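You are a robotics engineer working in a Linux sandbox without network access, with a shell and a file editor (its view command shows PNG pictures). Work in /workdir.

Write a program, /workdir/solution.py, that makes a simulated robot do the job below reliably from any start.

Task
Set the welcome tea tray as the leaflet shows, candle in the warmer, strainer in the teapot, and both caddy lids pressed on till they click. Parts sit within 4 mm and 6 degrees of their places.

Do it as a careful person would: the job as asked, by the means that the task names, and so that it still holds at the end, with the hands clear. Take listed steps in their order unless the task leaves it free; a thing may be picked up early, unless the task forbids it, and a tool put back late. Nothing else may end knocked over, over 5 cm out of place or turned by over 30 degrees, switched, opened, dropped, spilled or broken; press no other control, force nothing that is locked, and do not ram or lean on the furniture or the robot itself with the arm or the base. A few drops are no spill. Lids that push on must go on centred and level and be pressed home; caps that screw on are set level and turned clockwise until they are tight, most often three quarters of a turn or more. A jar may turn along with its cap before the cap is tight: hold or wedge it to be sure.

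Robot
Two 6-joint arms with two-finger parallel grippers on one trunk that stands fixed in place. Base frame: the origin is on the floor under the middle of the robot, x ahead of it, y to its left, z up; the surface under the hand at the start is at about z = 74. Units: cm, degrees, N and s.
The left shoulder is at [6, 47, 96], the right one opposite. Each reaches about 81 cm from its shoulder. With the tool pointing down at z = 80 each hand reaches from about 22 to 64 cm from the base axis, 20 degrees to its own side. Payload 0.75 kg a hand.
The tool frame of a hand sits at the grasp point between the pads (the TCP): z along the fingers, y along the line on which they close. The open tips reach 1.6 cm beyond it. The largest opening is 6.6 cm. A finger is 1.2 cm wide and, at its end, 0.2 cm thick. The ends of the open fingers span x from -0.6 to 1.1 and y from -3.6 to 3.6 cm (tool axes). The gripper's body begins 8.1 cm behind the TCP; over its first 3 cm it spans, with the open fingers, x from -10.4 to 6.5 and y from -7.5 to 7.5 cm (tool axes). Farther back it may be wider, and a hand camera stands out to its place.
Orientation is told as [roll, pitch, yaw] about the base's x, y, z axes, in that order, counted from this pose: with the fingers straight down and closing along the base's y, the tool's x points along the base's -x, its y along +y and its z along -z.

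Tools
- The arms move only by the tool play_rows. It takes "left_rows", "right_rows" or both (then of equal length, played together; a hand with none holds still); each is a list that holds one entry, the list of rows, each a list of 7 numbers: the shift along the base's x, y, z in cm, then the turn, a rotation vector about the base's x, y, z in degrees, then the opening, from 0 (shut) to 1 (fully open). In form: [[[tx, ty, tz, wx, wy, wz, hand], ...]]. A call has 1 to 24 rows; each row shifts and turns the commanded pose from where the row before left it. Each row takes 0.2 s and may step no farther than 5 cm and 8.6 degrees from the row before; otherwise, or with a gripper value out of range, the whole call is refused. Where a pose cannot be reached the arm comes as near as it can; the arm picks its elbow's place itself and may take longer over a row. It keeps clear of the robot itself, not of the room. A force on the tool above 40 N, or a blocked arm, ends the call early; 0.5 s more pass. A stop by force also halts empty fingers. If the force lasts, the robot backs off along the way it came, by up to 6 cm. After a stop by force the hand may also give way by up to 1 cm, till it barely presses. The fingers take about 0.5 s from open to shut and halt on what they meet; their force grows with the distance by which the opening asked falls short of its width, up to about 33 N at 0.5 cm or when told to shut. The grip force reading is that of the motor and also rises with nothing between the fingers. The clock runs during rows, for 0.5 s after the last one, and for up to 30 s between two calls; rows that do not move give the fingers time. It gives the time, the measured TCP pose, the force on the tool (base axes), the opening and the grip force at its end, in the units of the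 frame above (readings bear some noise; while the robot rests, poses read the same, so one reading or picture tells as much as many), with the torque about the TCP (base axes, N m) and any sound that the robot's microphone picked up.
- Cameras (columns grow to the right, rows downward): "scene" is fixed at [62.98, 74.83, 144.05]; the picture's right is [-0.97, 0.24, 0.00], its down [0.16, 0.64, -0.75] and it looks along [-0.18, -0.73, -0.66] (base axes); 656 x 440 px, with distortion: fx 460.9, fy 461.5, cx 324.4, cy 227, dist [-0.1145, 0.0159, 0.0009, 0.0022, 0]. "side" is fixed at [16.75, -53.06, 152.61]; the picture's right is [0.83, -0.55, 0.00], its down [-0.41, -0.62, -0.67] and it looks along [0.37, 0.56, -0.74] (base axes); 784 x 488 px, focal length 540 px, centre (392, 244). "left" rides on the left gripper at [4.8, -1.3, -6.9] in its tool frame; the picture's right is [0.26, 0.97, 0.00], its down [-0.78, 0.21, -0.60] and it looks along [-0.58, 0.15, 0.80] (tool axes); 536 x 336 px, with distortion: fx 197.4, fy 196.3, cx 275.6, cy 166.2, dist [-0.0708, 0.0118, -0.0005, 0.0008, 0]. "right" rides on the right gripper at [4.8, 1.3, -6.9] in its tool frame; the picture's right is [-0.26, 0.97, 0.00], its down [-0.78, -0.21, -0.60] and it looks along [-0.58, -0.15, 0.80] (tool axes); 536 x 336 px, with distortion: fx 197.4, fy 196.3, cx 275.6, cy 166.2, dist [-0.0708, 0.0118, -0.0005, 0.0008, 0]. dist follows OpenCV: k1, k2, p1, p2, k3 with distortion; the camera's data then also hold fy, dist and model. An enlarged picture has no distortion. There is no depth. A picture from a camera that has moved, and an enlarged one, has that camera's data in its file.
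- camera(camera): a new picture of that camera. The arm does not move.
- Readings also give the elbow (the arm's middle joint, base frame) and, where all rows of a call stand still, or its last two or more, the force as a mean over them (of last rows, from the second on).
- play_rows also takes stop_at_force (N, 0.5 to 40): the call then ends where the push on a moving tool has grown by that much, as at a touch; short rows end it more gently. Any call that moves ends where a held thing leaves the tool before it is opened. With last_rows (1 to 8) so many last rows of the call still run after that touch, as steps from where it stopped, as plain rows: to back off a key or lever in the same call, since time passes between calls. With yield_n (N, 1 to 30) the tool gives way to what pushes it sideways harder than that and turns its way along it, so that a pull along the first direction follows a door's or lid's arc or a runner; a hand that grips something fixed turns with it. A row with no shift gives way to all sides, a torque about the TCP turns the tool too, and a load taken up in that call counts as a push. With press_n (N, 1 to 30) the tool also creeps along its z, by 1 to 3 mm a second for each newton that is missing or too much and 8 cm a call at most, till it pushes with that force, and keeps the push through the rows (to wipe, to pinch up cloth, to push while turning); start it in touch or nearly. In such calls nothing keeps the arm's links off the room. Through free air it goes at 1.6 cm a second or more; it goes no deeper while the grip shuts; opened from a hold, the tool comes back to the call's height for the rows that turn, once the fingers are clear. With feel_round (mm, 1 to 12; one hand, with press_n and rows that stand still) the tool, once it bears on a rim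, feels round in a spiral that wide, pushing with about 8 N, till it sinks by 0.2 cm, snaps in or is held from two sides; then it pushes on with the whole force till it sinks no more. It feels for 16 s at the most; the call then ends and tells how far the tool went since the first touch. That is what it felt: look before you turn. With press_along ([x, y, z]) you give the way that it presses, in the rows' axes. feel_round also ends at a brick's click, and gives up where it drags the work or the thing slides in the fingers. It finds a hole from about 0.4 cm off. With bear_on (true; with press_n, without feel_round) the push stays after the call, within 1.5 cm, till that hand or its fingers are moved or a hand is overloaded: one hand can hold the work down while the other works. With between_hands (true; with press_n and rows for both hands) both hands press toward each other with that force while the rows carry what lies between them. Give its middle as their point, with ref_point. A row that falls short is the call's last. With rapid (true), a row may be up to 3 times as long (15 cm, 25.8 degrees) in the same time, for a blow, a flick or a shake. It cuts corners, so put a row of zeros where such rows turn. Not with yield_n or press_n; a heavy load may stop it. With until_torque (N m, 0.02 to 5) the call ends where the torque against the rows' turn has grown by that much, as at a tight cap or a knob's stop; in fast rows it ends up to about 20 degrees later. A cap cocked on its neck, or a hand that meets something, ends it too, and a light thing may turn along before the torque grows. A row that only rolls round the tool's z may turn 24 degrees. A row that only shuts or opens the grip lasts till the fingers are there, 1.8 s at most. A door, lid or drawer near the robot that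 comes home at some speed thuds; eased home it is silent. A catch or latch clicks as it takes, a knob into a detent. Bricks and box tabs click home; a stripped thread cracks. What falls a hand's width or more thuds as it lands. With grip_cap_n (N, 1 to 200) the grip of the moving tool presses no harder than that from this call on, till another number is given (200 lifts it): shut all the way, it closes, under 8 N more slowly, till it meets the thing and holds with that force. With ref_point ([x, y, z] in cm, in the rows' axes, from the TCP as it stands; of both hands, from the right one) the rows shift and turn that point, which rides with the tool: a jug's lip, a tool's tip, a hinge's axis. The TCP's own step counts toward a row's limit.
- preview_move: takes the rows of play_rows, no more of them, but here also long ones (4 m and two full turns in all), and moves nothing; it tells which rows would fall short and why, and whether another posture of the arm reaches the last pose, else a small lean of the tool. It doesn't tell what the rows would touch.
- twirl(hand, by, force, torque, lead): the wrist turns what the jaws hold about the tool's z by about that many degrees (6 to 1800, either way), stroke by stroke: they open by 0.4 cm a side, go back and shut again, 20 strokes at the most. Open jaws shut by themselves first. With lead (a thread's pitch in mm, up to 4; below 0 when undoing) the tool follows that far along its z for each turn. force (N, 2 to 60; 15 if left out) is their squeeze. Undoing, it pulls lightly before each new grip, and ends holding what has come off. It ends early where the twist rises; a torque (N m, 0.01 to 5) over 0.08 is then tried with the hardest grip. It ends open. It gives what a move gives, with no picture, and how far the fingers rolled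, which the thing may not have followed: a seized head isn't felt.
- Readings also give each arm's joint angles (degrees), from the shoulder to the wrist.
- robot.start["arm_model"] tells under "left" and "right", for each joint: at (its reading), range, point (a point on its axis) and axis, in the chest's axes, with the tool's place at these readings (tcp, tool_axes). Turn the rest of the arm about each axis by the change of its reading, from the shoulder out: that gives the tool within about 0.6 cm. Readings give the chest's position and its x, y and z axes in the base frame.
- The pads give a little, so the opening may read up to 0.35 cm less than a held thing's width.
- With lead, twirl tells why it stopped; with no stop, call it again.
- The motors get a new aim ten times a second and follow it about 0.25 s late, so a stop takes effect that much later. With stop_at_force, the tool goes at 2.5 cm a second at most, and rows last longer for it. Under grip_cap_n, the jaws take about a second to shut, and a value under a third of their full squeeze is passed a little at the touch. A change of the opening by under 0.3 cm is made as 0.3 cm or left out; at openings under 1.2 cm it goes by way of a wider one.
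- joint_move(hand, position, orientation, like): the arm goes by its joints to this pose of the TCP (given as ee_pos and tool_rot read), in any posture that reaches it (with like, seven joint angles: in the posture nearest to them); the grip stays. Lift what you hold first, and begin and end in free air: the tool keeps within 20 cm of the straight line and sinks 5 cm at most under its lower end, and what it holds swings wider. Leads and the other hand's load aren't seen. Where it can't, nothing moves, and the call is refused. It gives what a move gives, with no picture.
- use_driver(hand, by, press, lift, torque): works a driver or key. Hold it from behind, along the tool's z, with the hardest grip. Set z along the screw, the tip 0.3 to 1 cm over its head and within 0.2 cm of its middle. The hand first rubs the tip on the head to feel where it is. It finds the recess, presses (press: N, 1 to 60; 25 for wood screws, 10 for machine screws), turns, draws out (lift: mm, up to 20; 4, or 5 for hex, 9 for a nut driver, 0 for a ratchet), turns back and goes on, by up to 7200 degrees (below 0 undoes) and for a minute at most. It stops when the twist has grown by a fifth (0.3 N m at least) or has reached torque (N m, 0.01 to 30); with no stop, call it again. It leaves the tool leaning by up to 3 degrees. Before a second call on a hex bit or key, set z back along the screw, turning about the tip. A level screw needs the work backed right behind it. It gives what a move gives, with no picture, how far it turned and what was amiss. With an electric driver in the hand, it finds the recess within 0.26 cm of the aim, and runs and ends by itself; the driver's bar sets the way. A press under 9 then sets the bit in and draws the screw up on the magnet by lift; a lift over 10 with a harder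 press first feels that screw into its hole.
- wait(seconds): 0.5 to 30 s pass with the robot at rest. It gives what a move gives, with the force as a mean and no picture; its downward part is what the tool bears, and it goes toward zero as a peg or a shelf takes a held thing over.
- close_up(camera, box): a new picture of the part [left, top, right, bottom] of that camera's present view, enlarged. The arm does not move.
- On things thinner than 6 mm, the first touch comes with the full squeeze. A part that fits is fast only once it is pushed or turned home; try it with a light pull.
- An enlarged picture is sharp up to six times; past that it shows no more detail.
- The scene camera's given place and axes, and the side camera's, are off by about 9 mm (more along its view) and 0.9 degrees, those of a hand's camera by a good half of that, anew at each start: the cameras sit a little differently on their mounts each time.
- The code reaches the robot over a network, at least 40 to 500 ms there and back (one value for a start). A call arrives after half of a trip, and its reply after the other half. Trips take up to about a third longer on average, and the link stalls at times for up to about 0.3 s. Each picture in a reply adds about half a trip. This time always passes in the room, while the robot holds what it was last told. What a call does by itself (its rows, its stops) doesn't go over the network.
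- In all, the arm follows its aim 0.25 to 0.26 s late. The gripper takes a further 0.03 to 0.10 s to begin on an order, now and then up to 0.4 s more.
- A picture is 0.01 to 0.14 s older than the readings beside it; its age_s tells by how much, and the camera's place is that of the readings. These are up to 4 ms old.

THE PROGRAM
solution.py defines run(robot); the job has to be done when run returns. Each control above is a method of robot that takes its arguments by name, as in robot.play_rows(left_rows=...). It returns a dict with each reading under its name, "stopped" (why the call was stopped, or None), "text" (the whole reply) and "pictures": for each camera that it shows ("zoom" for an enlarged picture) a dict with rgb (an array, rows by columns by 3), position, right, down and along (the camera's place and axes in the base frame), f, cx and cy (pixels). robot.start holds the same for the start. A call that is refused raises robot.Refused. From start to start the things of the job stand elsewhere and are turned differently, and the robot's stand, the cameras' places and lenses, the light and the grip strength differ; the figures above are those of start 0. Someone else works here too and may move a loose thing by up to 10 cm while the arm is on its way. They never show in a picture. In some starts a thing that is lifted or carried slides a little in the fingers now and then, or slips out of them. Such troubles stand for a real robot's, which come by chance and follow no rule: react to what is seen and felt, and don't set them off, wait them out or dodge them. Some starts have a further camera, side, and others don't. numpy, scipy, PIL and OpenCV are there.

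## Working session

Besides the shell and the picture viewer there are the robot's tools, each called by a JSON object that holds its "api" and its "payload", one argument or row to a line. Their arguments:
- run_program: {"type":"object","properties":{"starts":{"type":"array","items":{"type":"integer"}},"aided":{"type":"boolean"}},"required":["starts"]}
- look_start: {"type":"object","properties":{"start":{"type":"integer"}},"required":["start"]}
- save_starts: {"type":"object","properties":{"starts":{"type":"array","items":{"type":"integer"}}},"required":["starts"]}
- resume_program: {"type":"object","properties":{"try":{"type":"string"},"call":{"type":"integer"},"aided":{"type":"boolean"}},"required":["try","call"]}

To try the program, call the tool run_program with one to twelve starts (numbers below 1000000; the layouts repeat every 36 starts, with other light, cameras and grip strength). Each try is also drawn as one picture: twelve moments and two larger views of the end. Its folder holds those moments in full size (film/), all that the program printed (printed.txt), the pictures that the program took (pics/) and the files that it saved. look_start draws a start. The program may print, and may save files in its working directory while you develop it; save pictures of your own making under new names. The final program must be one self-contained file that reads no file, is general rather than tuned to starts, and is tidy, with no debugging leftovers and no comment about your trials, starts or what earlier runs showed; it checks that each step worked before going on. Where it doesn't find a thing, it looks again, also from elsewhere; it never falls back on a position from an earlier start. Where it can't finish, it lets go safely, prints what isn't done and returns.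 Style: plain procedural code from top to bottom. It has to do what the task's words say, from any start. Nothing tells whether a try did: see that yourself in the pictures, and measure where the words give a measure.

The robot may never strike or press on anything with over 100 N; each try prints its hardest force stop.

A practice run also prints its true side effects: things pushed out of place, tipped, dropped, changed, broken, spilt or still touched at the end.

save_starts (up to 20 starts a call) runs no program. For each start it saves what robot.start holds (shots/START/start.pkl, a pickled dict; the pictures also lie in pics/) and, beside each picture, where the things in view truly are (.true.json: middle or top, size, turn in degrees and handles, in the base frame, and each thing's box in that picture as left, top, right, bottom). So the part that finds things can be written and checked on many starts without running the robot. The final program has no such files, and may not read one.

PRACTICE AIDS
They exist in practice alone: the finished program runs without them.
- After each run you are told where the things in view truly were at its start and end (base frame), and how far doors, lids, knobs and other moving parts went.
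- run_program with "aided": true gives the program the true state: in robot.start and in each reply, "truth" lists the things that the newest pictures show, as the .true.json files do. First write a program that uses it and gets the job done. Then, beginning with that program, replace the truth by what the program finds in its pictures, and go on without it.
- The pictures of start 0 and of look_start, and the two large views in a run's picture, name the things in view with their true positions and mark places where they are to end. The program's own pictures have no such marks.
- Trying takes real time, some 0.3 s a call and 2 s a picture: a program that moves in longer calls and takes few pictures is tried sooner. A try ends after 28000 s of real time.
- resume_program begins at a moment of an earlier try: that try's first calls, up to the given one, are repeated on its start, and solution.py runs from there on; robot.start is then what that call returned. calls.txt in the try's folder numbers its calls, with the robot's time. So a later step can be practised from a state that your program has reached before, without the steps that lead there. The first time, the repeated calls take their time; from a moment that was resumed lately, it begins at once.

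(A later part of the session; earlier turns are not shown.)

```bash
cd /workdir && cat src/i_looks.py src/h_survey.py
```

```text
# ------------------------------------------------------------------ keeping track of things

# A fit that finds this share of a thing's edges leaves no doubt.
PLAIN = 0.66


def look(robot, hand):
    """Takes a picture into the filter. What does not show where the map has it counts as lost."""
    view = prepare(take_view(robot, hand))
    view["found"] = observe(view)
    view["pose"] = camera_pose(view)
    for name, (share, count) in view["found"].items():
        if share < 0.2 and count >= 40 and (name == "tray" or not things_on(THINGS[name])):
            note("   LOST", name, "%.2f" % share, count)  #D
            THINGS[name]["lost"] = True
    snapshot(view)  #D
    return view


def doubt_of(thing, sideways, upward, tilt):
    return spread(sideways, upward, tilt, 6 if thing["kind"] in ("teapot", "tray") or fallen(thing["pose"]) else 0.01)


def try_pose(views, thing, T, doubt, tries=0):
    """The pose near T that fits the views best, and the share of the thing's edges that show there."""
    kept, thing["pose"] = thing["pose"], T
    share = refit(views, thing, doubt, tries)
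    T, thing["pose"] = thing["pose"], kept
    return share, T


def is_hidden(view, thing):
    return len(outline(view, thing, [other for other in standing() if not other["lost"]])[0]) < 30


def locate(robot, hand, thing):
    """Makes sure that the thing is where the map has it, and corrects small shifts."""
    view = look(robot, hand)
    if is_hidden(view, thing):
        return
    doubt = doubt_of(thing, 0.5, 0.3, 5) if thing["askew"] else doubt_of(thing, 0.5, 0.02, 0.1)
    share, T = try_pose([view], thing, thing["pose"], doubt, 600)
    step = difference(T, thing["pose"])
    note("   locate %.2f" % share, step)  #D
    thing["lost"] = share < 0.4
    if thing["lost"]:
        raise Trouble(f"the {thing['name']} is not where it was")
    if np.linalg.norm(step[:3]) > 0.2 or np.linalg.norm(step[3:]) > 2:
        thing["pose"] = T
        forget(thing["name"], doubt / 6)
        observe(view)


def look_in_hand(robot, thing):
    """Finds how the held thing sits in the fingers."""
    view = look(robot, thing["hand"])
    tool = true_tool(thing["hand"], view["q"])
    T, R = tool @ thing["grip"], tool[:3, :3]
    J = np.block([[R, np.radians(np.cross(R.T, T[:3, 3] - apply(tool, PAD)).T)], [np.zeros((3, 3)), R]])
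    share, seen = try_pose([view], thing, T, J @ np.diag(np.square([0.2, 0.06, 0.2, 2.5, 4, 2.5])) @ J.T, 400)
    for swing, enough in ((0, 0.6), (25, 0.5), (-25, 0.5)):
        if share < enough:
            swung = tool @ pose(rot("y", swing), PAD - rot("y", swing) @ PAD) @ thing["grip"]
            wide = try_pose([view], thing, swung, J @ np.diag(np.square([0.5, 0.1, 0.5, 5, 14, 7])) @ J.T, 3000)
            share, seen = wide if wide[0] > share + 0.05 else (share, seen)
    note("   in hand %.2f" % share, difference(inverse(tool) @ seen, thing["grip"]))  #D
    if share >= 0.4:
        thing.update(grip=inverse(tool) @ seen, pose=seen)
    elif thing["stalls"] < 3 and not is_hidden(view, thing):
        raise Trouble(f"the {thing['name']} does not show in the hand")


def foot_height(thing, T, end):
    """How far the highest point of the thing's foot is over where it would be at the end."""
    return T[2, 3] - end[2, 3] + section(thing["kind"])[1, 0] * np.sin(np.radians(lean(T)))


def sits_right(thing, T, place):
    step = difference(T, place_of(place))
    turned = thing["kind"] == "teapot" and abs(step[5]) > 3.5
    down = abs(step[2]) < 0.3 and foot_height(thing, T, place_of(place)) < 0.45
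    return np.hypot(*step[:2]) < 0.35 and down and not turned and not fallen(T)


def enter(thing, T, level):
    """Puts a thing on the map as it was seen, with what rides on it, and notes whether it is in its place."""
    seat = thing["seat"]
    if seat and sits_right(thing, T, seat):
        T = pose(levelled(T)[:3, :3], (*T[:2, 3], place_of(seat)[2, 3] - CLICK * thing["clicked"]))
        put_on_map(thing["name"], T, 0.07, 0.02, 0.1, SEATS[seat][0])
    else:
        thing.update(seat=None, clicked=False)
        put_on_map(thing["name"], T, 0.3, *((0.01, 0.05) if level else (0.25, 3.0)), beside="tray")
    for rider in riders(thing):
        enter(rider, place_of(rider["seat"]), True)


def viewpoints(hand, point, height=27.0):
    """Poses from which the hand's camera looks down on a point of the table, from three sides."""
    for turn in (0, 35, -35):
        tilts = np.arange(-20, 41, 10.0)
        tools = tool_pose(np.zeros(3), heading(point - SHOULDER[hand]) + turn, tilts)
        cameras = tools @ ARMS[hand]["mount"]
        tools[:, :3, 3] = (*point[:2], TABLE) + height * cameras[:, :3, 2] / cameras[:, 2:3, 2] - cameras[:, :3, 3]
        costs = np.where(tools[:, 0, 3] > STAND[0], hold_costs(hand, tools, OPEN, 1.0, standing()) + tilts / 8, np.inf)
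        if np.isfinite(costs.min()):
            yield tools[costs.argmin()]


def hand_for(point):
    """The hand that holds something, else the one that is nearer to the point."""
    if held_thing():
        return held_thing()["hand"]
    return min(HANDS, key=lambda hand: np.linalg.norm(point - SHOULDER[hand]) + 10 * ARMS[hand]["parked"])


def best_views(views, guess, thing):
    """The three views that show the most of a thing, were it where the guess has it."""
    return sorted(views, key=lambda view: -len(outline(view, guess, standing(thing), 8.0)[0]))[:3]


def best_fit(views, thing, guesses):
    """The pose near one of these that fits the views best: its score, the pose, and whether it rests on a level."""
    best = (0.0, None, True)
    for guess in guesses:
        T, seen = guess["pose"], best_views(views, guess, thing)
        stays = guess is thing and thing["seat"] is not None
        if stays or abs(T[2, 3] - at_rest(guess)[2, 3]) < 0.1:
            share, level = try_pose(seen, thing, T, doubt_of(guess, 0.1 if stays else 0.4, 0.02, 0.1), 500)
            best = max(best, (share + 0.15 * stays, level, True), key=lambda fit: fit[0])
            note("   recognise level %.2f" % share, level[:3, 3], "lean %.0f" % lean(level), stays)  #D
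        share, askew = try_pose(seen, thing, T, doubt_of(guess, 0.6, 0.5, 9), 1500)
        note("   recognise askew %.2f" % share, askew[:3, 3], "lean %.0f" % lean(askew))  #D
        sunk = (at_rest(dict(guess, pose=askew)) - askew)[2, 3] > 0.5
        best = max(best, (share - 0.08 - 0.1 * sunk, askew, False), key=lambda fit: fit[0])
    return best


def on_its_head(views, cap, T):
    """The pose of a caddy's lid that stands near T hollow side up, else None. So it shows one edge more."""
    seen = best_views(views, dict(cap, pose=T), cap)
    T = upright(*T[:2, 3], TABLE + TRAY_DECK * (T[2, 3] > TABLE + 1.1))
    doubt, flip = spread(0.4, 0.02, 0.1, 0.01), pose(rot("y", 180), UP * extent("cap")[1])
    (share, _), (other, flipped) = (try_pose(seen, cap, each, doubt, 500) for each in (T, T @ flip))
    note("   flip? %.2f %.2f" % (share, other))  #D
    return flipped if other > max(0.95 * share, 0.5) else None


def recognise(views, thing, area, enough):
    """Looks for a lost thing: where it was, on the table, askew on something else, or fallen over. True if it shows."""
    name, kind = thing["name"], thing["kind"]
    guesses = [spot_things(views, [name], area, floor).get(name) for floor in (TABLE, TABLE + TRAY_DECK)]
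    score, T, level = best_fit(views, thing, [thing] + [guess for guess in guesses if guess])
    if score < PLAIN and kind in LEANS:
        lying = best_fit(views, thing, spot_fallen(views, thing, area))
        score, T, level = lying if lying[0] > score + 0.05 else (score, T, level)
    if score < enough:
        return False
    flipped = on_its_head(views, thing, T) if kind == "cap" and thing.get("dropped") and not fallen(T) else None
    if flipped is not None:
        T, level = flipped, True
    seat, thing["dropped"] = thing["seat"], False
    enter(thing, T, level)
    if seat and not thing["seat"] and SEATS[seat][0] != "tray":
        THINGS[SEATS[seat][0]]["lost"] = True
    return True


def recognise_tray(view):
    """Looks for the tray, with all that sits on it, round where it was. True if it shows."""
    tray, kept = THINGS["tray"], THINGS["tray"]["pose"]
    group = [tray] + [thing for thing in standing() if thing["seat"] and not thing["lost"]]
    on_tray, best = [inverse(kept) @ thing["pose"] for thing in group], (0.5, kept)
    spotted = spot_tray(view)[1]
    if spotted[:, 0] @ kept[:, 0] < 0:
        spotted = spotted @ upright(0, 0, 0, 180)
    for T, doubts in ((kept, [0.5]), (spotted, [2.0, 0.6]), (kept, [5.0, 2.0, 0.6])):
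        for sideways in doubts + [0.2]:
            for thing, local in zip(group, on_tray):
                thing["pose"] = T @ local
            search(view, tray, group, list(THINGS.values()), spread(sideways, 0.01, 0.01, 3 * sideways), 4000)
            T = tray["pose"]
        best = max(best, try_pose([view], tray, T, spread(0.3, 0.02, 0.05, 1.0)), key=lambda fit: fit[0])
        note("   recognise tray %.2f" % best[0], difference(best[1], kept))  #D
        if best[0] > 0.64:
            break
    for thing, local in zip(group, on_tray):
        thing["pose"] = best[1] @ local
        if best[1] is not kept:
            put_on_map(thing["name"], thing["pose"], 0.2 if thing is tray else 0.07, beside="tray")
    return best[1] is not kept


def find_again(robot, thing):
    """Looks for a lost thing from three sides, then over the whole table. What does not show leaves the map."""
    point, views = thing["pose"][:3, 3], []
    hand = hand_for(point)
    table = np.maximum(AREA, (WORLD["front"] - 2, -np.inf))
    area = np.clip(point[:2] + [(-16, -16), (16, 16)], *table)
    note("find", thing["name"], hand, point)  #D
    if not held_thing():
        open_on_the_way(robot, hand)
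    lookouts = list(viewpoints(hand, point, 33.0 if held_thing() else 27.0))
    for T in lookouts:
        travel(robot, hand, T)
        views.append(look(robot, hand))
        enough = 0.54 if T is lookouts[-1] else PLAIN
        if recognise_tray(views[-1]) if thing["kind"] == "tray" else recognise(views, thing, area, enough):
            observe(views[-1])
            return
    if thing["kind"] == "tray":
        raise Trouble("the tray does not show")
    for lap in range(2):
        park(robot, hand)
        for view in walk_round(robot, lap):
            observe(prepare(view))
            views.append(dict(view, pose=camera_pose(view)))
        if recognise(views, thing, table, 0.5):
            return
    for other in things_on(thing):
        other.update(seat=None, lost=True)
    del THINGS[thing["name"]]


# ------------------------------------------------------------------ the first look round

# Where a hand looks from: bearing from its shoulder toward the middle, distance, height, tilt, turn.
PARKED = (0, 32, 102, -10, 0)
LOOKOUTS = [(16, 58, 98, 10, 30), (28, 60, 98, 15, -30), (44, 58, 98, 10, 10), (46, 40, 102, -15, -30),
            (30, 42, 100, -10, 50), (20, 33, 100, -15, 0)]
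LAPS = [(0, 0, 0, 0, 0), (-6, -2, -1, 0, -25), (5, -4, -1, -5, 20)]


def lookout(hand, bearing, reach, height, tilt, turn):
    place = SHOULDER[hand] + rot("z", SIDE[hand] * bearing) @ (reach, 0, height - SHOULDER[hand][2])
    return tool_pose(place, SIDE[hand] * (bearing + turn), tilt)


def travel(robot, hand, goal, pace=1.0):
    """Takes a hand over all things to the goal, with the other hand out of its way."""
    for other in HANDS:
        if other != hand and not ARMS[other]["parked"]:
            park(robot, other)
    ARMS[hand]["parked"] = False
    if ARMS[hand]["astray"]:
        move(robot, hand, with_bent_elbow(hand, raised(true_tool(hand), np.arange(1, 5.0)), [ARMS[hand]["q"]]), 0.5)
        go_by_joints(robot, hand, arm_poses(hand, ARMS[hand]["aim"])[1])
    move(robot, hand, way_over(hand, goal), pace)


def open_on_the_way(robot, hand, width=OPEN):
    """Sets the opening for the coming moves. First the hand rises, if the fingers have no room for it."""
    lifts = np.arange(0, 12.0)
    gaps = room(apply(raised(true_tool(hand), lifts), finger_points(width, 1.2)), standing()).min(1)
    if width > ARMS[hand]["width"] + 0.3 and gaps[0] < 1.0 < gaps.max():
        rise_by(robot, hand, lifts[np.argmax(gaps > 1.0)])
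    ARMS[hand]["opening"] = width / OPEN


def park(robot, hand):
    open_on_the_way(robot, hand)
    move(robot, hand, way_over(hand, lookout(hand, *PARKED)))
    ARMS[hand]["parked"] = True


def walk_round(robot, lap):
    """Takes a picture from each lookout of both hands; each lap from other sides. The arms begin and end parked."""
    views = []
    for hand in HANDS:
        for numbers in np.vstack([np.add(LOOKOUTS, LAPS[lap % len(LAPS)]), PARKED]):
            move(robot, hand, [joint_angles(hand, lookout(hand, *numbers))])
            views.append(take_view(robot, hand))
    return views


def start_up(robot):
    for store in (THINGS, WORLD, SOUNDS):
        store.clear()
    WORLD["doubt"] = np.eye(24 + 6 * len(KINDS))
    for hand in HANDS:
        ARMS[hand] = {"errors": np.zeros(12), "opening": 1.0, "parked": True}
    for hand in HANDS:
        go_by_joints(robot, hand, lookout(hand, *PARKED))


def calibrate(views):
    """Finds the tray and, from how it shows in the views, the errors of both arms. False if it does not show."""
    for hand in HANDS:
        own = [view for view in views if view["hand"] == hand]
        calibrate_mount(hand, own)
        learn_table_colour(hand, [prepare(view) for view in own])
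    spotted = sorted(((spot_tray(view), view) for view in views), key=lambda pair: -pair[0][0])
    T = spotted[0][0][1]
    for tries in (4000, 1000):
        tray = put_on_map("tray", T, 2.0 if tries > 1000 else 0.5)
        for hand in HANDS:
            forget(hand, np.diag(np.r_[OFFSETS, SLACK] ** 2))
        good = {view["hand"] for (score, _), view in spotted if score > 0.25 and agreement(observe(view, tries)) > 0.5}
        T = tray["pose"]
    return len(good) == len(HANDS)


def map_things(views):
    """Finds the things that are not on the map yet, and refines everything with them."""
    for _ in range(2):
        missing = [name for name in KINDS if name not in THINGS]
        if missing:
            for name, guess in spot_things(views, missing).items():
                put_on_map(name, guess["pose"])
            for view in views:
                observe(view)
    map_clutter(views)


def survey(robot):
    """Calibrates the arms and maps the table, with more laps if something does not show."""
    views = []
    for lap in range(len(LAPS)):
        new = walk_round(robot, lap)
        views += new
        if "clutter" in WORLD or calibrate(views):
            for view in new:
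                prepare(view)
            map_things(views)
            WORLD["tray home"] = THINGS["tray"]["pose"]
            if len(THINGS) == len(KINDS):
                break
    for view in views: snapshot(view)  #D
    return "clutter" in WORLD
```

```bash
cd /workdir && cat src/f_find.py
```

```text
# ------------------------------------------------------------------ finding things afresh

AREA = np.array([(22.0, -60.0), (88.0, 52.0)])
# The circles (radius, height) by which a kind of thing is spotted.
CIRCLES = {"warmer": [(4.59, 4.2), (4.24, 4.2)], "teapot": [(3.0, 7.4), (2.56, 7.4)],
           "ring": [(4.6, 0.9), (1.98, 0.9)], "cup": [(2.89, 5.1), (2.59, 5.1)], "strainer": [(3.0, 4.2), (2.19, 5.1)],
           "caddy": [(1.99, 6.0)], "lid": [(2.7, 0.9)], "cap": [(2.3, 1.6)], "milk": [(1.82, 2.5)],
           "candle": [(1.89, 1.6)]}
# Where on a thing to take its colour (radius, height), and that colour beside the table's, in logarithms:
# red less green, blue less green, brightness.
COLOURS = {"warmer": ([(1, 0.4), (3, 0.8), (4.59, 2), (4.22, 3)], (-0.16, -0.01, -0.1)),
           "teapot": ([(4.66, 4.75), (4.15, 5.82), (2.8, 7.4)], (-0.17, 0.0, 0.1)),
           "ring": ([(2.5, 0.87), (4, 0.87)], (-0.04, 0.09, 0.1)),
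           "cup": ([(2.75, 5.2), (2.78, 3.5), (2.55, 4.4)], (-0.03, 0.05, 0.25)),
           "strainer": ([(2.35, 2), (2.3, 5), (2.75, 4.18), (2.19, 4)], (-0.03, 0.09, 0.1)),
           "green": ([(2.19, 0.7), (2.19, 4.1)], (-0.4, -0.26, -0.9)),
           "red": ([(2.19, 0.7), (2.19, 4.1)], (0.7, 0.0, -0.9)),
           "lid": ([(1.7, 1.31), (2.3, 1.13)], (-0.17, 0.01, 0.25)),
           "cap": ([(0.8, 1.6), (1.7, 1.6)], (0.17, -0.62, -0.2)),
           "milk": ([(1.2, 2.5), (1.5, 2.5)], (-0.4, 0.5, -0.15)),
           "candle": ([(0.8, 1.6), (1.4, 1.6)], (-0.02, 0.04, 0.55))}


def grid(area, cell, height):
    x, y = np.meshgrid(np.arange(area[0, 0], area[1, 0], cell), np.arange(area[0, 1], area[1, 1], cell), indexing="ij")
    return np.stack([x, y, np.full_like(x, height)], -1).astype(np.float32)


def colours_at(view, points):
    """Colours beside the table's, and which of the points are in sight."""
    pixels = project(view, points)
    r, g, b = np.moveaxis(np.log(lookup(view["rgb"], pixels) + np.float32(8)), -1, 0)
    colours = np.stack([r - g, b - g, (r + g + b) / 3], -1) - ARMS[view["hand"]].get("table", 0)
    return colours, in_sight(view, points, pixels)


def learn_table_colour(hand, views):
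    ARMS[hand]["table"] = 0
    samples = [colours_at(view, grid(np.array([(30, -42), (72, 42)]), 1.0, TABLE)) for view in views]
    ARMS[hand]["table"] = np.median(np.vstack([colours[seen] for colours, seen in samples]), 0)


@functools.cache
def tray_templates():
    x, y = np.mgrid[-19:19.1:0.8, -19:19.1:0.8] - 0.1
    templates = []
    for yaw in range(0, 360, 6):
        u, v = np.moveaxis(np.stack([x, y], -1) @ rot("z", yaw)[:2, :2], -1, 0)
        out = np.maximum(abs(u) - TRAY_HALF[0], abs(v) - TRAY_HALF[1])
        floor = np.any([np.hypot(u - a, v - b) < r for name, (a, b, r) in RECESSES.items() if KINDS[name] != "caddy"], 0)
        wood, cork = (out < 0) - 1.5 * ((out > 0) & (out < 2.5)), (out < 0) * (floor - 0.25)
        templates.append((yaw, np.dstack([wood, 2 * cork]).astype(np.float32) / float((out < 0).sum())))
    return templates


def spot_tray(view):
    """The likeliest pose of the tray in this view, by its brown wood and the cork in its recesses, and a score."""
    points = grid(AREA + [(-19, -19), (19, 19)], 0.8, TABLE + TRAY_DECK)
    colours, seen = colours_at(view, points)
    wood = np.clip(colours[..., 0] / 0.07 - 0.8, 0, 1) * seen
    cork = wood * np.clip(colours[..., 2] / 0.2 + 1.6, 0, 1)
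    image, best = np.dstack([wood - 0.4 * seen, cork]).astype(np.float32), (-1, None)
    for yaw, template in tray_templates():
        _, score, _, (j, i) = cv2.minMaxLoc(cv2.matchTemplate(image, template, cv2.TM_CCORR))
        if score > best[0]:
            best = score, upright(*points[i + 24, j + 24, :2], yaw=yaw)
    return best


def edge_field(views, points):
    """Edge directions in a level plane as doubled angles, summed over the views, and how many views see each point."""
    field, count = np.zeros(points.shape[:2] + (2,), np.float32), np.zeros(points.shape[:2], np.float32)
    for view in views:
        pixels = project(view, points)
        steep = unit(view["pose"][:3, 3].astype(np.float32) - points)[..., 2]
        seen = cv2.erode(in_sight(view, points, pixels).astype(np.float32), np.ones((3, 3))) * steep ** 2
        image = cv2.GaussianBlur(lookup(view["log"], pixels), (0, 0), 0.6)
        gx, gy = cv2.Sobel(image, -1, 0, 1) / 8, cv2.Sobel(image, -1, 1, 0) / 8
        xx, yy, xy = (np.einsum("ijk,ijk->ij", a, b) for a, b in ((gx, gx), (gy, gy), (gx, gy)))
        field += np.dstack([xx - yy, 2 * xy]) * (seen / (xx + yy + 0.035 ** 2))[..., None]
        count += seen
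    return field, count


def circle_spots(views, kinds, area, floor, cell=0.22):
    """For each kind the places, best first, where the views show its circles."""
    fields, spots = {}, {}
    for kind in kinds:
        score = 0
        for radius, height in CIRCLES[kind]:
            points = grid(area, cell, floor + height)
            if height not in fields:
                fields[height] = edge_field(views, points)
            field, count = fields[height]
            x, y = np.mgrid[-25:26, -25:26] * cell
            band, angle = np.exp(-0.5 * ((np.hypot(x, y) - radius) / 0.12) ** 2), 2 * np.arctan2(y, x)
            band /= band.sum()
            match = sum(cv2.filter2D(field[..., k], -1, band * wave(angle)) for k, wave in enumerate((np.cos, np.sin)))
            score = score + match / (cv2.filter2D(count, -1, band) + 0.25) / len(CIRCLES[kind])
        peaks = np.argwhere((score == cv2.dilate(score, np.ones((9, 9)))) & (score > 0.15))
        peaks = sorted(peaks, key=lambda peak: -score[tuple(peak)])[:14]
        spots[kind] = [(float(score[tuple(peak)]), points[tuple(peak)][:2]) for peak in peaks]
    return spots


def colour_match(views, thing):
    """From 1 where the thing's place has its colour down to 0."""
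    probes, colour = COLOURS.get(thing["name"]) or COLOURS[thing["kind"]]
    points = np.vstack([circle(0, 0, z, r, 0.5)[0] for r, z in probes])
    points, taken = apply(thing["pose"], points), []
    for view in views:
        colours, seen = colours_at(view, points)
        if seen.any():
            taken.append(colours[seen][~hidden(points[seen], view["pose"][:3, 3], [thing])])
    if sum(map(len, taken)) < 5:
        return 0.0
    miss = np.vstack(taken) - colour
    tolerance = 0.045 + 0.3 * np.hypot(*colour[:2])
    return float(np.exp(-0.5 * ((miss[:, :2] ** 2).sum(1) / tolerance ** 2 + (miss[:, 2] / 0.5) ** 2)).mean())


def teapot_turn(views, T):
    """T turned so that handle and spout lie where the views show green and their edges."""
    middles = np.vstack([along(np.array(a), np.array(b), 0.3) for tube in TUBES for a, b in zip(tube, tube[1:])])
    middles = middles[abs(middles[:, 0]) > 5.2]
    turns = T @ pose(rot("z", np.arange(0, 360, 2.0)))
    points, score = apply(turns, np.c_[middles[:, 0], np.zeros(len(middles)), middles[:, 1]]), 0
    body = {"kind": "teapot", "pose": T}
    for view in views:
        colours, seen = colours_at(view, points)
        green = np.exp(-0.5 * ((colours[..., :2] - COLOURS["teapot"][1][:2]) ** 2).sum(-1) / 0.07 ** 2)
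        score = score + np.where(seen, green, 0.4).mean(1)
    return turns[np.argmax(score)]


def overlaps(thing, others):
    own = section(thing["kind"])[:, 0].max()
    for other in others:
        if other["kind"] == "tray":
            local = apply(inverse(other["pose"]), thing["pose"][:3, 3])
            if local[2] < 0.3 and (abs(local[:2]) < np.add(TRAY_HALF, own - 0.8)).all():
                return True
        elif np.hypot(*(middle_of(thing) - middle_of(other))[:2]) < own + section(other["kind"])[:, 0].max() - 0.9:
            return True
    return False


def spot_things(views, names, area=AREA, floor=TABLE):
    """Looks for these things standing on a level. Gives the poses of those that the views show."""
    spots, guesses = circle_spots(views, {KINDS[name] for name in names}, area, floor), []
    others = [thing for thing in standing() if thing["name"] not in names and not thing["lost"]]
    for name in names:
        for score, (x, y) in spots[KINDS[name]]:
            guess = {"name": name, "kind": KINDS[name], "pose": upright(x, y, floor)}
            if not overlaps(guess, others):
                guesses.append((score * colour_match(views, guess) ** 0.5, guess))
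    chosen = {}
    for score, guess in sorted(guesses, key=lambda pair: -pair[0]):
        if score > 0.17 and guess["name"] not in chosen and not overlaps(guess, chosen.values()):
            chosen[guess["name"]] = dict(guess, score=score)
    if "teapot" in chosen:
        chosen["teapot"]["pose"] = teapot_turn(views, chosen["teapot"]["pose"])
    return chosen


def spot_fallen(views, thing, area, cell=7.0):
    """Poses, best first, at which the views show the outline of this thing on its side or on its head."""
    kind, others = thing["kind"], [other for other in standing(thing) if not other["lost"]]
    tray, shifts = THINGS["tray"]["pose"], grid(np.array([(-1, -1), (1, 1)]) * cell / 2, 0.5, 0).reshape(-1, 3)
    found = []
    for floor in (TABLE, TABLE + TRAY_DECK):
        for place in grid(area + cell / 2, cell, floor).reshape(-1, 3):
            on_tray = (abs(apply(inverse(tray), place + shifts)[:, :2]) < TRAY_HALF).all(1)
            able = (on_tray == (floor > TABLE)) & (place[0] + shifts[:, 0] > WORLD["front"])
            free = shifts[able & (room(place + shifts + 2 * UP, others, 2.0, SOLID) > 1.0)]
            points = place + free[::4] + 2 * UP
            sights = [(in_sight(view, points, project(view, points)) & ~hidden(points, view["pose"][:3, 3], others)).sum()
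                      / np.linalg.norm(view["pose"][:3, 3] - place) for view in views if len(points)]
            seen = [views[k] for k in np.argsort(sights)[-3:] if sights[k] > 0]
            for lean in LEANS[kind] if seen else ():
                for yaw in range(0, 360, 15) if lean < 180 else (0,):
                    guess = {"kind": kind, "pose": resting(kind, place, lean, yaw)}
                    scores = sum(outline_scores(view, guess, free) - 0.3 for view in seen) / (len(seen) + 0.5)
                    found.append((scores.max(), dict(guess, pose=shifted(guess["pose"], free[scores.argmax()]))))
    chosen = []
    for _, guess in sorted(found, key=lambda pair: -pair[0])[:60]:
        if all(np.linalg.norm((guess["pose"] - other["pose"])[:3, 2:] * (3, 1)) > 2 for other in chosen):
            chosen.append(guess)
    return chosen[:6]


def map_clutter(views):
    """Marks where something other than the job's things stands: no view shows bare table there."""
    points = grid(AREA, 0.5, TABLE)
    bare, seen_by = np.zeros(points.shape[:2]), np.zeros(points.shape[:2])
    for view in views:
        colours, seen = colours_at(view, points)
        seen &= unit(view["pose"][:3, 3] - points)[..., 2] > 0.5
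        bare += seen & (np.hypot(colours[..., 0], colours[..., 1]) < 0.06) & (abs(colours[..., 2] + 0.2) < 0.5)
        seen_by += seen
    taken = bare < 0.12 * seen_by + 0.5
    front = np.argmax((~taken).mean(1) > 0.4)
    for thing in standing():
        local = apply(inverse(thing["pose"]), points)
        taken &= np.min([distance(thing["kind"], local + UP * z) for z in np.arange(0.3, 8)], 0) > 1.3
        taken &= np.hypot(local[..., 0], local[..., 1]) > (5 if thing["kind"] == "teapot" else 0)
        taken &= np.hypot(local[..., 0], local[..., 1]) > extent(thing["kind"])[0] * (thing["kind"] not in ("tray", "teapot"))
    taken[:front + 3] = False
    taken = cv2.morphologyEx(taken.astype(np.uint8), cv2.MORPH_OPEN, np.ones((2, 2), np.uint8))
    taken = cv2.morphologyEx(taken, cv2.MORPH_CLOSE, np.ones((5, 5), np.uint8))
    WORLD.update(clutter=cv2.distanceTransform(1 - taken, cv2.DIST_L2, 5) * 0.5 - 0.5, front=float(points[front, 0, 0]))
```

```bash
cd /workdir && cat src/g_plan.py; cat devtail.py; cat ends2.py; cat e018.txt
```

```text
# ------------------------------------------------------------------ planning grips and ways

# How a thing is taken: how far beside its axis (a wall is pinched), how far below its top the fingertips go, its
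# width there, the opening on the way, the squeeze, and the hand's greatest tilt.
Grip = collections.namedtuple("Grip", "beside depth width opening squeeze tilt")
GRIPS = {"warmer": Grip(4.4, 1.6, 0.37, 2.6, 200, 36), "candle": Grip(0, 0.65, 3.78, 5.2, 15, 42),
         "ring": Grip(3.22, 0.7, 0.25, 2.2, 200, 36), "teapot": Grip(0, 0.55, 6.0, 6.6, 200, 42),
         "strainer": Grip(0, 0.57, 4.92, 6.2, 20, 48), "lid": Grip(0, 1.2, 1.6, 3.4, 25, 48),
         "caddy": Grip(0, 2.6, 4.38, 6.0, 20, 54), "cap": Grip(0, 1.15, 4.7, 6.2, 15, 54),
         "cup": Grip(0, 1.5, 5.75, 6.6, 20, 54), "milk": Grip(0, 1.1, 3.6, 5.0, 7, 54),
         "tray": Grip(0, 0.45, TRAY_RIM, 2.4, 200, 30)}
# Where a round thing can be held across its axis, whichever way that points: height over the foot, and width.
WAISTS = {"cup": [(2.8, 5.5), (4.1, 5.65)], "strainer": [(1.3, 4.8), (2.2, 4.8)],
          "caddy": [(1.5, 4.38), (3.0, 4.38), (4.2, 4.38)], "milk": [(1.4, 3.4)], "candle": [(0.9, 3.78)],
          "cap": [(0.8, 4.7)], "lid": [(0.85, 5.4)]}
# How far the pads may go past the axis in such a hold, and what that costs.
OVERREACH = {0.5: 0.0, 0.0: 1.0, -0.7: 10.0, -1.3: 18.0}
# In the tool frame: the point of the pads that grips, and the corner of the shut fingertips that presses.
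PAD, TIP = np.array([0.55, 0, 1.3]), np.array([0.8, 0, 1.6])
PUSHES = (10, 18, 26, 34, 42)
TILTS, AZIMUTHS = np.arange(0, 55, 3.0), np.arange(0, 360, 10.0)
# The fingers open by this much at the least: to let go of a thing, and to get round it.
LET_GO, GET_ROUND = 0.5, 0.7
# A pose of the hand that costs more than this is a tight one.
TIGHT = 10.0
CLUTTER_HEIGHT = 9.0
# The robot's own stand reaches this far ahead and this high.
STAND = (21.0, 85.0)


@functools.cache
def grip_poses(kind):
    """The tool's poses in the thing's frame, by side, tilt and azimuth."""
    grip = GRIPS[kind]
    sides = (1, -1) if grip.beside else (0,)
    side, tilt, azimuth = np.meshgrid(sides, TILTS[TILTS <= grip.tilt], AZIMUTHS, indexing="ij")
    R = rot("z", azimuth) @ rot("y", -tilt) @ DOWN
    height = extent(kind)[1] - grip.depth + R[..., 2, :] @ (PAD - (FINGER[0, 2], 0, FINGER[0, 0]))
    return pose(R, (side * grip.beside)[..., None] * R[..., 1] + height[..., None] * UP - R @ PAD)


def room(points, things, reach=5.0, fill=ROOFED):
    """How far points are from the table, the stand, the clutter (taller at the back) and these things."""
    ahead, high = points[..., 0], points[..., 2] - TABLE
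    clutter = lookup(WORLD["clutter"], (points[..., 1::-1] - AREA[0, ::-1]) / 0.5)
    clutter = np.maximum(clutter, high - CLUTTER_HEIGHT - 2 * (ahead - 75).clip(0))
    stand = np.maximum(ahead - STAND[0], points[..., 2] - STAND[1])
    gaps = np.minimum(np.minimum(high, clutter), np.minimum(stand, reach))
    for thing in things:
        (x, y, z), (radius, height) = middle_of(thing), span_of(thing)
        near = (abs(points[..., 0] - x) < radius + reach) & (abs(points[..., 1] - y) < radius + reach)
        near &= points[..., 2] < z + height + reach
        if near.any():
            gap = distance(thing["kind"], apply(inverse(thing["pose"]), points[near]), fill)
            gaps[near] = np.minimum(gaps[near], gap)
    return gaps


def finger_points(width, step=0.25):
    """Points on the fingers' edges and faces, from the tips upward."""
    corners = finger_sections(np.r_[np.arange(1.6, -3.5, -step), -4.1, -4.7, -6, -7.2], width).swapaxes(0, 1)
    return np.concatenate([corners, (corners + np.roll(corners, 1, 2)) / 2], 2).reshape(-1, 3)


def body_room(hand, tools, things):
    """How far hand and forearm stay from everything at these poses of the tool."""
    elbows = arm_poses(hand, joint_angles(hand, tools))[0]
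    wrists = tools[:, :3, 3] - HAND * tools[:, :3, 2]
    forearms = wrists[:, None] + np.linspace(0.15, 1, 6)[:, None] * (elbows - wrists)[:, None]
    balls = np.concatenate([apply(tools, BALLS[:, :3]), forearms], 1)
    return (room(balls, things, 7.0, SOLID) - np.r_[BALLS[:, 3], [3.5] * 6]).min(1)


def posture_costs(hand, tools):
    """Low where the joints are well within their ranges and the arm is not stretched; infinite out of reach."""
    q = readings_for(hand, tools)
    spare = (UPPER_ARM + FOREARM) * (1 - np.cos(np.radians(q[..., 2] - BEND).clip(0) / 2))
    limits = np.minimum(q - LOWEST, HIGHEST - q)[..., [1, 3, 4, 5]].min(-1)
    costs = 1.2 / (spare + 0.1) + 3 / np.maximum(limits, 0.1) + (q[..., 3] / 70) ** 2 + (q[..., 5] / 170) ** 2
    return np.where((spare > 0.25) & (limits > 1) & (q[..., 2] < 135), costs, np.inf)


def hold_costs(hand, tools, width, lift, others, own=(), margin=-0.12):
    """What these poses of the tool cost, with the fingers so far open, and to be left straight upward."""
    costs = (posture_costs(hand, tools) + posture_costs(hand, raised(tools, lift))) / 2
    able = np.isfinite(costs)
    if able.any():
        points = finger_points(width)
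        fingers = (room(apply(tools[able], points), others, 1.5) + 0.15 * (points[:, 2] > 0.8)).min(1)
        gaps = np.minimum(fingers, body_room(hand, tools[able], others + list(own)) / 2 - 0.1)
        costs[able] += np.where(gaps > margin, 0.5 / np.maximum(gaps, 0.04) + 50 * (0.04 - gaps).clip(0), np.inf)
    return costs


def grip_costs(hand, thing, T, width, lift):
    """What each way of holding the thing costs, were it at the pose T and to be lifted straight from there."""
    tools, others = T @ grip_poses(thing["kind"]), standing(thing, *riders(thing))
    tilts = TILTS[:tools.shape[1], None] / GRIPS[thing["kind"]].tilt
    return hold_costs(hand, tools, width, lift, others, [dict(thing, pose=T)]) + tilts ** 2


def release_width(thing):
    return min((thing["rule"] if thing.get("held") else GRIPS[thing["kind"]]).width + LET_GO, OPEN)


def free_spots(thing, count=14):
    """Bare places on the table, clear of everything else, where the thing can be set down for a new grip."""
    points = grid(np.array([(WORLD["front"], -38), (72, 38)]), 1.5, TABLE + 1.0).reshape(-1, 3).astype(float)
    flat = [dict(other, pose=raised(other["pose"], TABLE - other["pose"][2, 3])) for other in standing(thing)]
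    flat.append({"kind": "tray", "pose": WORLD.get("tray goal", THINGS["tray"]["pose"])})
    gaps = np.min([distance(other["kind"], apply(inverse(other["pose"]), points), SOLID) for other in flat], 0)
    gaps = np.minimum(gaps, lookup(WORLD["clutter"], (points[:, 1::-1] - AREA[0, ::-1]) / 0.5))
    gaps = np.minimum(gaps, points[:, 0] - WORLD["front"] - 0.5) - span_of(thing)[0]
    reaches = np.array([np.linalg.norm(points[:, :2] - SHOULDER[hand][:2], axis=1) for hand in HANDS])
    spots = []
    for reach in (reaches.max(0), reaches[0], reaches[1]):
        worth = np.where(gaps > 0.3, np.minimum(gaps, 3.5) - np.maximum(reach - 50, 0) / 4, -np.inf)
        for _ in range(count // 3 + 1):
            if np.isfinite(worth.max()):
                best = points[np.argmax(worth)]
                worth[np.linalg.norm(points - best, axis=1) < 4] = -np.inf
                if not any(np.array_equal(best[:2], T[:2, 3]) for T in spots):
                    spots.append(upright(*best[:2]))
    return spots


def best_leg(kind, before, after):
    """The cheapest grip for both ends: its cost and its index at each end. Round things may turn on the way."""
    if kind == "teapot":
        index = np.unravel_index(np.argmin(before + after), before.shape)
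        return (before + after)[index], index, index
    sums = before.min(2) + after.min(2)
    index = np.unravel_index(np.argmin(sums), sums.shape)
    return sums[index], index + (before[index].argmin(),), index + (after[index].argmin(),)


def plan_leg(thing, place, rise, detour=False):
    """The next leg of a thing's way to its place: straight there, or to a free spot for a better grip."""
    kind, grip = thing["kind"], GRIPS[thing["kind"]]
    openings = (grip.opening, min(grip.width + GET_ROUND, OPEN))
    both = {hand: np.array([grip_costs(hand, thing, levelled(thing["pose"]), width, 2.0) + 4 * k
                            for k, width in enumerate(openings)]) for hand in HANDS}
    before = {hand: both[hand].min(0) for hand in HANDS}
    after = {hand: grip_costs(hand, thing, place, release_width(thing), rise + 0.5) for hand in HANDS}
    legs = [(*best_leg(kind, before[hand], after[hand] + (np.inf if detour else 0)), hand, place) for hand in HANDS]
    floor = min(before[hand].min() for hand in HANDS) + min(after[hand].min() for hand in HANDS)
    if detour or min(leg[0] for leg in legs) > floor + 5:
        for spot in free_spots(thing):
            between = {hand: grip_costs(hand, thing, spot, grip.opening, 2.0) for hand in HANDS}
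            for turn in range(len(AZIMUTHS)) if kind == "teapot" else (0,):
                turned = {hand: np.roll(between[hand], -turn, 2) for hand in HANDS}
                rest = min(best_leg(kind, turned[hand], after[hand])[0] for hand in HANDS) + 2.5
                for hand in HANDS:
                    cost, first, second = best_leg(kind, before[hand], turned[hand])
                    legs.append((cost + (min(rest, 40) if detour else rest), first, second, hand,
                                 spot @ pose(rot("z", AZIMUTHS[turn]))))
    cost, first, second, hand, end = min(legs, key=lambda leg: leg[0])
    return {"cost": cost, "hand": hand, "grip": grip_poses(kind)[first], "spot": None if end is place else end,
            "rule": grip._replace(opening=openings[both[hand][(slice(None), *first)].argmin()]), "from above": True}


@functools.cache
def holds_across(kind):
    """Every hold across a round thing's axis: the tool's poses by hold and azimuth, the widths, and the costs."""
    holds = []
    for (height, width), pitch, beyond in itertools.product(WAISTS[kind], range(-180, 180, 6), OVERREACH):
        T = tool_pose(height * UP, 0, pitch) @ pose(p=(0, 0, beyond) - PAD)
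        if distance(kind, apply(T, finger_points(width + 0.3))).min() > -0.05:
            holds.append((pose(rot("z", AZIMUTHS)) @ T, width, OVERREACH[beyond]))
    return [np.array(column) for column in zip(*holds)]


def costs_across(hand, thing, tools, opening):
    """What these poses of the tool cost in a hold across the thing's axis."""
    tilts = np.degrees(np.arccos(np.clip(-tools[..., 2, 2], -1, 1)))
    costs = (tilts / 45) ** 2 + (tools[..., 2, 1] / 0.3) ** 2 + np.where(tilts < 64, 0, np.inf)
    able = np.isfinite(costs)
    costs[able] += hold_costs(hand, tools[able], opening, 2.0, standing(thing))
    return costs


def plan_turn(thing):
    """The next leg for a thing that has fallen over or is hard to reach: to a free spot, upright or on its side."""
    kind, best = thing["kind"], {"cost": np.inf}
    if kind not in WAISTS or things_on(thing):
        return best
    grips, widths, extra = holds_across(kind)
    rule = GRIPS[kind]._replace(depth=2.5, opening=min(2 * extent(kind)[0] + 1.3, OPEN))
    tools = thing["pose"] @ grips
    before = {hand: 0.7 * costs_across(hand, thing, tools, rule.opening) + extra[:, None]
              + 0.3 * costs_across(hand, thing, tools @ pose(p=(0, 0, -4)), rule.opening) for hand in HANDS}
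    for spot in free_spots(thing, 3):
        # The teapot's lid cannot be turned all the way: it drops upright from a slant.
        ends = np.array([resting(kind, spot[:3, 3], lean, np.arange(0, 360, 20.0))
                         for lean in (35 if kind == "lid" else 0, LEANS[kind][0])])
        tools = ends[:, :, None, None] @ grips[:, ::len(AZIMUTHS) // 2]
        after = {hand: costs_across(hand, thing, tools, rule.opening).min(3) for hand in HANDS}
        rest = np.min([(after[hand][1] + after[hand][0].min(0) + extra).min(1) for hand in HANDS], 0) + 5
        for hand in HANDS:
            costs = before[hand].min(1) + after[hand] + np.array([np.zeros_like(rest), rest])[..., None]
            stage, yaw, hold = np.unravel_index(costs.argmin(), costs.shape)
            if costs.min() < best["cost"]:
                best = {"cost": costs.min(), "hand": hand, "grip": grips[hold, before[hand][hold].argmin()],
                        "spot": ends[stage, yaw], "rule": rule._replace(width=float(widths[hold])), "from above": False}
    return best


def plan_end(thing, places, rise, any_turn):
    """Which of these places suits the grip on a held thing best, and turned which way. None if none does."""
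    turns = pose(rot("z", np.arange(0, 360, 5.0) if any_turn else np.zeros(1)))
    ends = (np.reshape(places, (-1, 1, 4, 4)) @ turns).reshape(-1, 4, 4)
    tools = ends @ inverse(thing["grip"])
    level = abs(tools[:, 2, 1]) < abs(tools[:, 2, 1]).min(initial=1) + 0.06
    costs = hold_costs(thing["hand"], tools[level], release_width(thing), rise + 0.5, standing(*riders(thing)),
                       margin=-0.2)
    return ends[level][costs.argmin()] if np.isfinite(costs).any() else None


def hardest_place(T):
    """What it costs to get at the worst place in the leaflet's order, with the tray at the pose T."""
    filled, worst = [{"kind": "tray", "pose": T}], 0.0
    for step in STEPS:
        ends = [{"kind": KINDS[place], "pose": T @ seat_pose(place)} for place in step]
        for place, end in zip(step, ends):
            tools = end["pose"] @ grip_poses(end["kind"])[:, ::2 - (place == "candle")]
            worst = max(worst, min(hold_costs(hand, tools, release_width(end), SEATS[place][2] + 0.5, filled, [end]).min()
                                   for hand in HANDS))
            if worst > 1.5 * TIGHT:
                return np.inf
        filled += ends
    return worst


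def swept_by_tray(end):
    """Points on the tray's sides on its way to this pose."""
    start, corners = THINGS["tray"]["pose"], np.array([(1, 1), (-1, 1), (-1, -1), (1, -1), (1, 1)]) * TRAY_HALF
    sides = [along(np.r_[a, z], np.r_[b, z], 0.7) for a, b in zip(corners, corners[1:]) for z in (0.4, 1.2, TRAY_TOP)]
    return np.vstack([apply(nudged(start, difference(end, start) * share), np.vstack(sides)) for share in (0.3, 0.65, 1)])


def in_the_way(points, gap):
    """The loose things that come so near to these points."""
    return [thing for thing in standing() if thing["kind"] != "tray" and not thing["seat"]
            and distance(thing["kind"], apply(inverse(thing["pose"]), points)).min() < gap]


def plan_tray():
    """A pose close to the tray's first one from which all places can be filled in order. None if it is to stay."""
    T, home = THINGS["tray"]["pose"], WORLD["tray home"]
    best = (hardest_place(T), home if np.linalg.norm((T - home)[:3, 3]) > 4.8 else None)
    if best[0] < TIGHT:
        return None
    options = []
    for shift in [np.zeros(3)] + [rot("z", bearing) @ (far, 0, 0) for far in (2.2, 4.0) for bearing in range(90, 271, 30)]:
        for turn in range(-24, 25, 8):
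            end = nudged(home, np.r_[shift, 0, 0, turn])
            points, step = swept_by_tray(end), difference(end, T)
            effort, hindering = np.linalg.norm(step[:3]) + abs(step[5]) / 3, in_the_way(points, 0.8)
            free = room(points[points[:, 2] > TABLE + 2], []).min() > 0.5
            if effort > 1 and free and not any(thing.get("stuck") for thing in hindering):
                options.append((effort + 3 * len(hindering), end))
    for _, end in sorted(options, key=lambda option: option[0]):
        cost = hardest_place(end)
        if cost < 0.6 * TIGHT:
            return end
        best = (cost + 3, end) if cost + 3 < best[0] else best
    return best[1]


def plan_pinch(end):
    """The hand and the grip on the rim with which the tray slides to this pose with little twisting."""
    tray, (x, y) = THINGS["tray"], np.subtract(TRAY_HALF, TRAY_RIM / 2)
    places = np.array([upright(u, v, 0) for u in np.linspace(-12, 12, 7) for v in (-y, y)]
                      + [upright(u, v, 0, 90) for u in (-x, x) for v in np.linspace(-7.5, 7.5, 5)])
    grips = places[:, None, None] @ grip_poses("tray")[0, :, ::len(AZIMUTHS) // 2]
    step = difference(inverse(tray["pose"]) @ end, np.eye(4))
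    slide = unit(np.r_[step[:2], 12 * np.radians(step[5])])
    twists = abs(12 * slide[2] - np.cross(places[:, :3, 3], slide * (1, 1, 0))[:, 2])
    costs = np.array([sum(hold_costs(hand, T @ grips, GRIPS["tray"].opening, 2.0, standing(tray), [dict(tray, pose=T)])
                          for T in (tray["pose"], end)) + twists[:, None, None] / 3
                      + (TILTS[:grips.shape[1], None] / 20) ** 2 for hand in HANDS])
    best = np.unravel_index(costs.argmin(), costs.shape)
    note("pinch", HANDS[best[0]], places[best[1], :2, 3], "tilt", TILTS[best[2]], "cost %.1f" % costs[best], "twist %.1f" % twists[best[1]])  #D
    if not np.isfinite(costs[best]):
        raise Trouble("no hand gets at the tray")
    return HANDS[best[0]], grips[best[1:]]


def carried_points(hand):
    """Points on the fingers, and round what they hold, in the tool's frame."""
    points = [finger_points(max(ARMS[hand]["width"], ARMS[hand]["opening"] * OPEN), 1.2)]
    for thing in THINGS.values():
        if thing["held"] and thing["hand"] == hand:
            radius, height = extent(thing["kind"])
            rings = [(radius / 2, 0), (radius, 2.0 if thing["kind"] == "teapot" else 0), (radius, height)]
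            points += [apply(thing["grip"], circle(0, 0, z, r, 1.2)[0]) for r, z in rings]
    return np.vstack(points)


def clear_levels(hand, tools, ends):
    """How high each pose on these ways has to be raised to pass over everything; less is asked near the ends."""
    points, things = carried_points(hand), standing()
    to_end = np.min([np.linalg.norm((tools - true_tool(hand, q))[..., :2, 3], axis=-1) for q in ends], 0)
    margin = np.minimum(1.0 + 0.3 * to_end, 2.2) if held_thing() else 2.4
    lift, step = np.full(tools.shape[:-2], 31.5), 16.0
    for _ in range(6):
        T = true_tool(hand, with_bent_elbow(hand, raised(tools, lift - step), ends)).reshape(-1, 4, 4)
        gaps = np.minimum(room(apply(T, points), things, 2.5).min(1), body_room(hand, T, things))
        lift, step = lift - step * (gaps.reshape(lift.shape) > margin), step / 2
    return np.where(lift > 0, tools[..., 2, 3] + lift, 0)


def way_over(hand, goal):
    """Up, across and down to the goal. What is held goes round tall things if it can, so as to stay low."""
    ends, start = [ARMS[hand]["q"], within_reach(hand, goal)], true_tool(hand)
    count = int((abs(ends[1] - ends[0]) * (1, 1, 0.6, 0.3, 0.4, 0.2)).max() / 1.5) + 4
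    tools = true_tool(hand, np.linspace(*ends, count))[None]
    if held_thing():
        low = raised(tools, min(start[2, 3], goal[2, 3]) - tools[..., 2, 3])
        bulges = np.outer([0, 0.15, -0.15, 0.3, -0.3, 0.45, -0.45], np.sin(np.linspace(0, np.pi, count)))
        tools = np.concatenate([tools, shifted(low, bulges[..., None] * np.cross(UP, (goal - start)[:3, 3]))])
    levels = clear_levels(hand, tools, ends)
    levels[:, [0, -1]] = np.maximum(levels[:, [0, -1]], (start[2, 3], goal[2, 3]))
    apart = abs(np.subtract.outer(np.arange(count), np.arange(count)))
    slack = np.where(np.isin(np.arange(count), (0, count - 1)), 0, 2)
    levels = (levels[:, None] - (apart - slack).clip(0) * (1.3 if held_thing() else 0.8)).max(2)
    tools = raised(tools, (levels - tools[..., 2, 3]).clip(0))
    ways = with_bent_elbow(hand, tools, ends)
    places = true_tool(hand, ways)[..., :3, 3]
    heights = places[:, 1:, 2] - min(start[2, 3], goal[2, 3]) + 3
    costs = (np.linalg.norm(np.diff(places, axis=1), axis=2) * heights).sum(1)
    over_table = places[..., 0].min(1) > min(places[0, :, 0].min() - 0.5, WORLD["front"] + 4)
    good = over_table & (abs(np.diff(ways, axis=1)).max((1, 2)) < 16)
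    best = np.where(good | (np.arange(len(ways)) == 0), costs, np.inf).argmin()
    up, down = (with_bent_elbow(hand, raised(T, np.linspace(0, lift, int(abs(lift) / 1.5) + 2)), ends)
                for T, lift in ((start, tools[best, 0, 2, 3] - start[2, 3]), (goal, tools[best, -1, 2, 3] - goal[2, 3])))
    return [*up[1:], *ways[best, 1:-1], *down[::-1]]
import pickle, time
np.set_printoptions(precision=2,suppress=True,linewidth=200,floatmode="fixed")
DEV={"calls":0,"truth":None,"t":0,"snaps":[],"moves":[],"log":None,"t0":time.time()}
NAMES={'welcome tea tray':'tray','teapot warmer':'warmer','warmer candle':'candle','steel warmer ring':'ring','green teapot':'teapot','tea strainer':'strainer','teapot lid':'lid','white tea cup':'cup','milk portion':'milk','green tea caddy':'caddy','red tea caddy':'caddy','caddy lid':'cap'}
def note(*a):
    if DEV["log"] is None: DEV["log"]=open("log.txt","w")
    DEV["log"].write("%d|"%DEV["calls"]+" ".join(map(str,a))+"\n"); DEV["log"].flush()
def snapshot(view):
    with open("snaps.pkl","ab") as f:
        pickle.dump(dict(call=view["call"],hand=view["hand"],pose=view["pose"],q=view["q"],read=view["read"],tool=view["tool"],found=view.get("found"),truth=view["truth"],
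            arm={k:v for k,v in ARMS[view["hand"]].items()},things={n:{k:tuple(v) if k=='rule' else v for k,v in t.items()} for n,t in THINGS.items()},
            world=dict(WORLD) if view.get("found") is not None else None,arms={h:dict(a) for h,a in ARMS.items()}),f)
class Spy:
    def __init__(self,robot): self.robot,self.Refused,self.start=robot,robot.Refused,robot.start
    def __getattr__(self,name):
        def call(**k):
            r=getattr(self.robot,name)(**k); DEV["calls"]+=1
            if name=="camera": DEV["truth"]=r.get("truth")
            else:
                extra=[l for l in r["text"].split("\n") if l and not l.startswith(("left","right","chest","t:"))]
                if extra or r["stopped"]: note("      >>",r["stopped"],extra)
                with open("moves.pkl","ab") as f: pickle.dump(dict(call=DEV["calls"],name=name,k=k,aims={h:a.get("aim") for h,a in ARMS.items()},r={a:b for a,b in r.items() if a not in("text","pictures","truth")}),f)
            return r
        return call
_take_view=take_view
def take_view(robot,hand):
    v=_take_view(robot,hand); v["call"]=DEV["calls"]; v["truth"]=DEV["truth"]; return v
_run=run
def run(robot):
    try: _run(Spy(robot))
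    except Exception:
        import traceback; note(traceback.format_exc()); raise
    finally: note("real %.0f cpu %.0f"%(time.time()-DEV["t0"],time.process_time()))
# offsets of the stack from the leaflet's places: true (typed in from the replies) and as the program had them
import sys; from lg import *; from dev import *
def report(run,nums):
    tx,ty,tyaw,*r=nums; S=loadall('runs/'+run+'/snaps.pkl'); things=S[-1]['things']; Te=things['tray']['pose']
    T=upright(tx,ty,74,np.clip(heading(Te[:,0]),tyaw-.5,tyaw+.5)); out=[]
    P=dict(warmer=r[0:2],ring=r[2:4],teapot=np.array(r[4:6])-.5*rot('z',r[6])[:2,0],strainer=r[7:9],lid=r[9:11])
    for k,p in P.items():
        d=apply(inverse(T),np.r_[p,0])[:2]-RECESSES['warmer'][:2]; e=apply(inverse(Te),things[k]['pose'][:3,3])[:2]-RECESSES['warmer'][:2]
        out.append('%s %+.2f %+.2f (%+.2f %+.2f)'%(k[:3],*d,*e))
    print(run[9:],' '.join(out),'|%.2f|'%np.hypot(*d))
for line in open(sys.argv[1]):
    w=line.split(); report(w[0],list(map(float,w[1:])))
018_start154 50.8 11 -90 54.5 19 54.6 19 54.2 18.8 -150 54.5 19 54.6 19.1
018_start159 54.5 3 -91 58.3 10.9 58.2 10.8 57.7 10.5 -150 58.2 10.9 58.2 11
018_start161 54.4 2.4 -88 57.8 10.6 57.7 10.6 57.2 10.3 -148 57.7 10.5 57.8 10.6
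018_start165 54.3 1.5 -91 58.1 9.4 58.1 9.4 57.6 9.3 -150 58 9.5 58 9.4
018_start167 54.7 3.1 -90 58.3 11.1 58.2 11.1 57.7 10.9 -148 58.3 11.1 58.4 11
018_start168 54 1.7 -90 57.7 9.6 57.7 9.6 57.2 9.2 -151 57.7 9.6 57.8 9.7
018_start170 50.7 .9 -87 54 9 54 8.9 53.5 8.6 -146 53.9 8.8 53.8 8.7
018_start173 54.9 4.6 -84 57.6 12.9 57.7 13 57.3 12.6 -144 57.7 12.9 57.8 12.9
018_start175 51.2 2.6 -94 55.3 10.4 55.3 10.4 54.9 10.2 -153 55.4 10.4 55.5 10.4
018_start178 51.1 1.3 -87 54.2 9.6 54.1 9.6 53.7 9.3 -147 54.3 9.4 54.3 9.3
018_start151 50.7 1.1 -86 53.8 9.3 53.9 9.2 53.6 8.9 -146 54.1 9.2 54 9.3
018_start149 55.7 13 -87 59 21.1 59 21.2 58.5 20.9 -148 59.1 21.2 59.1 21.3
```

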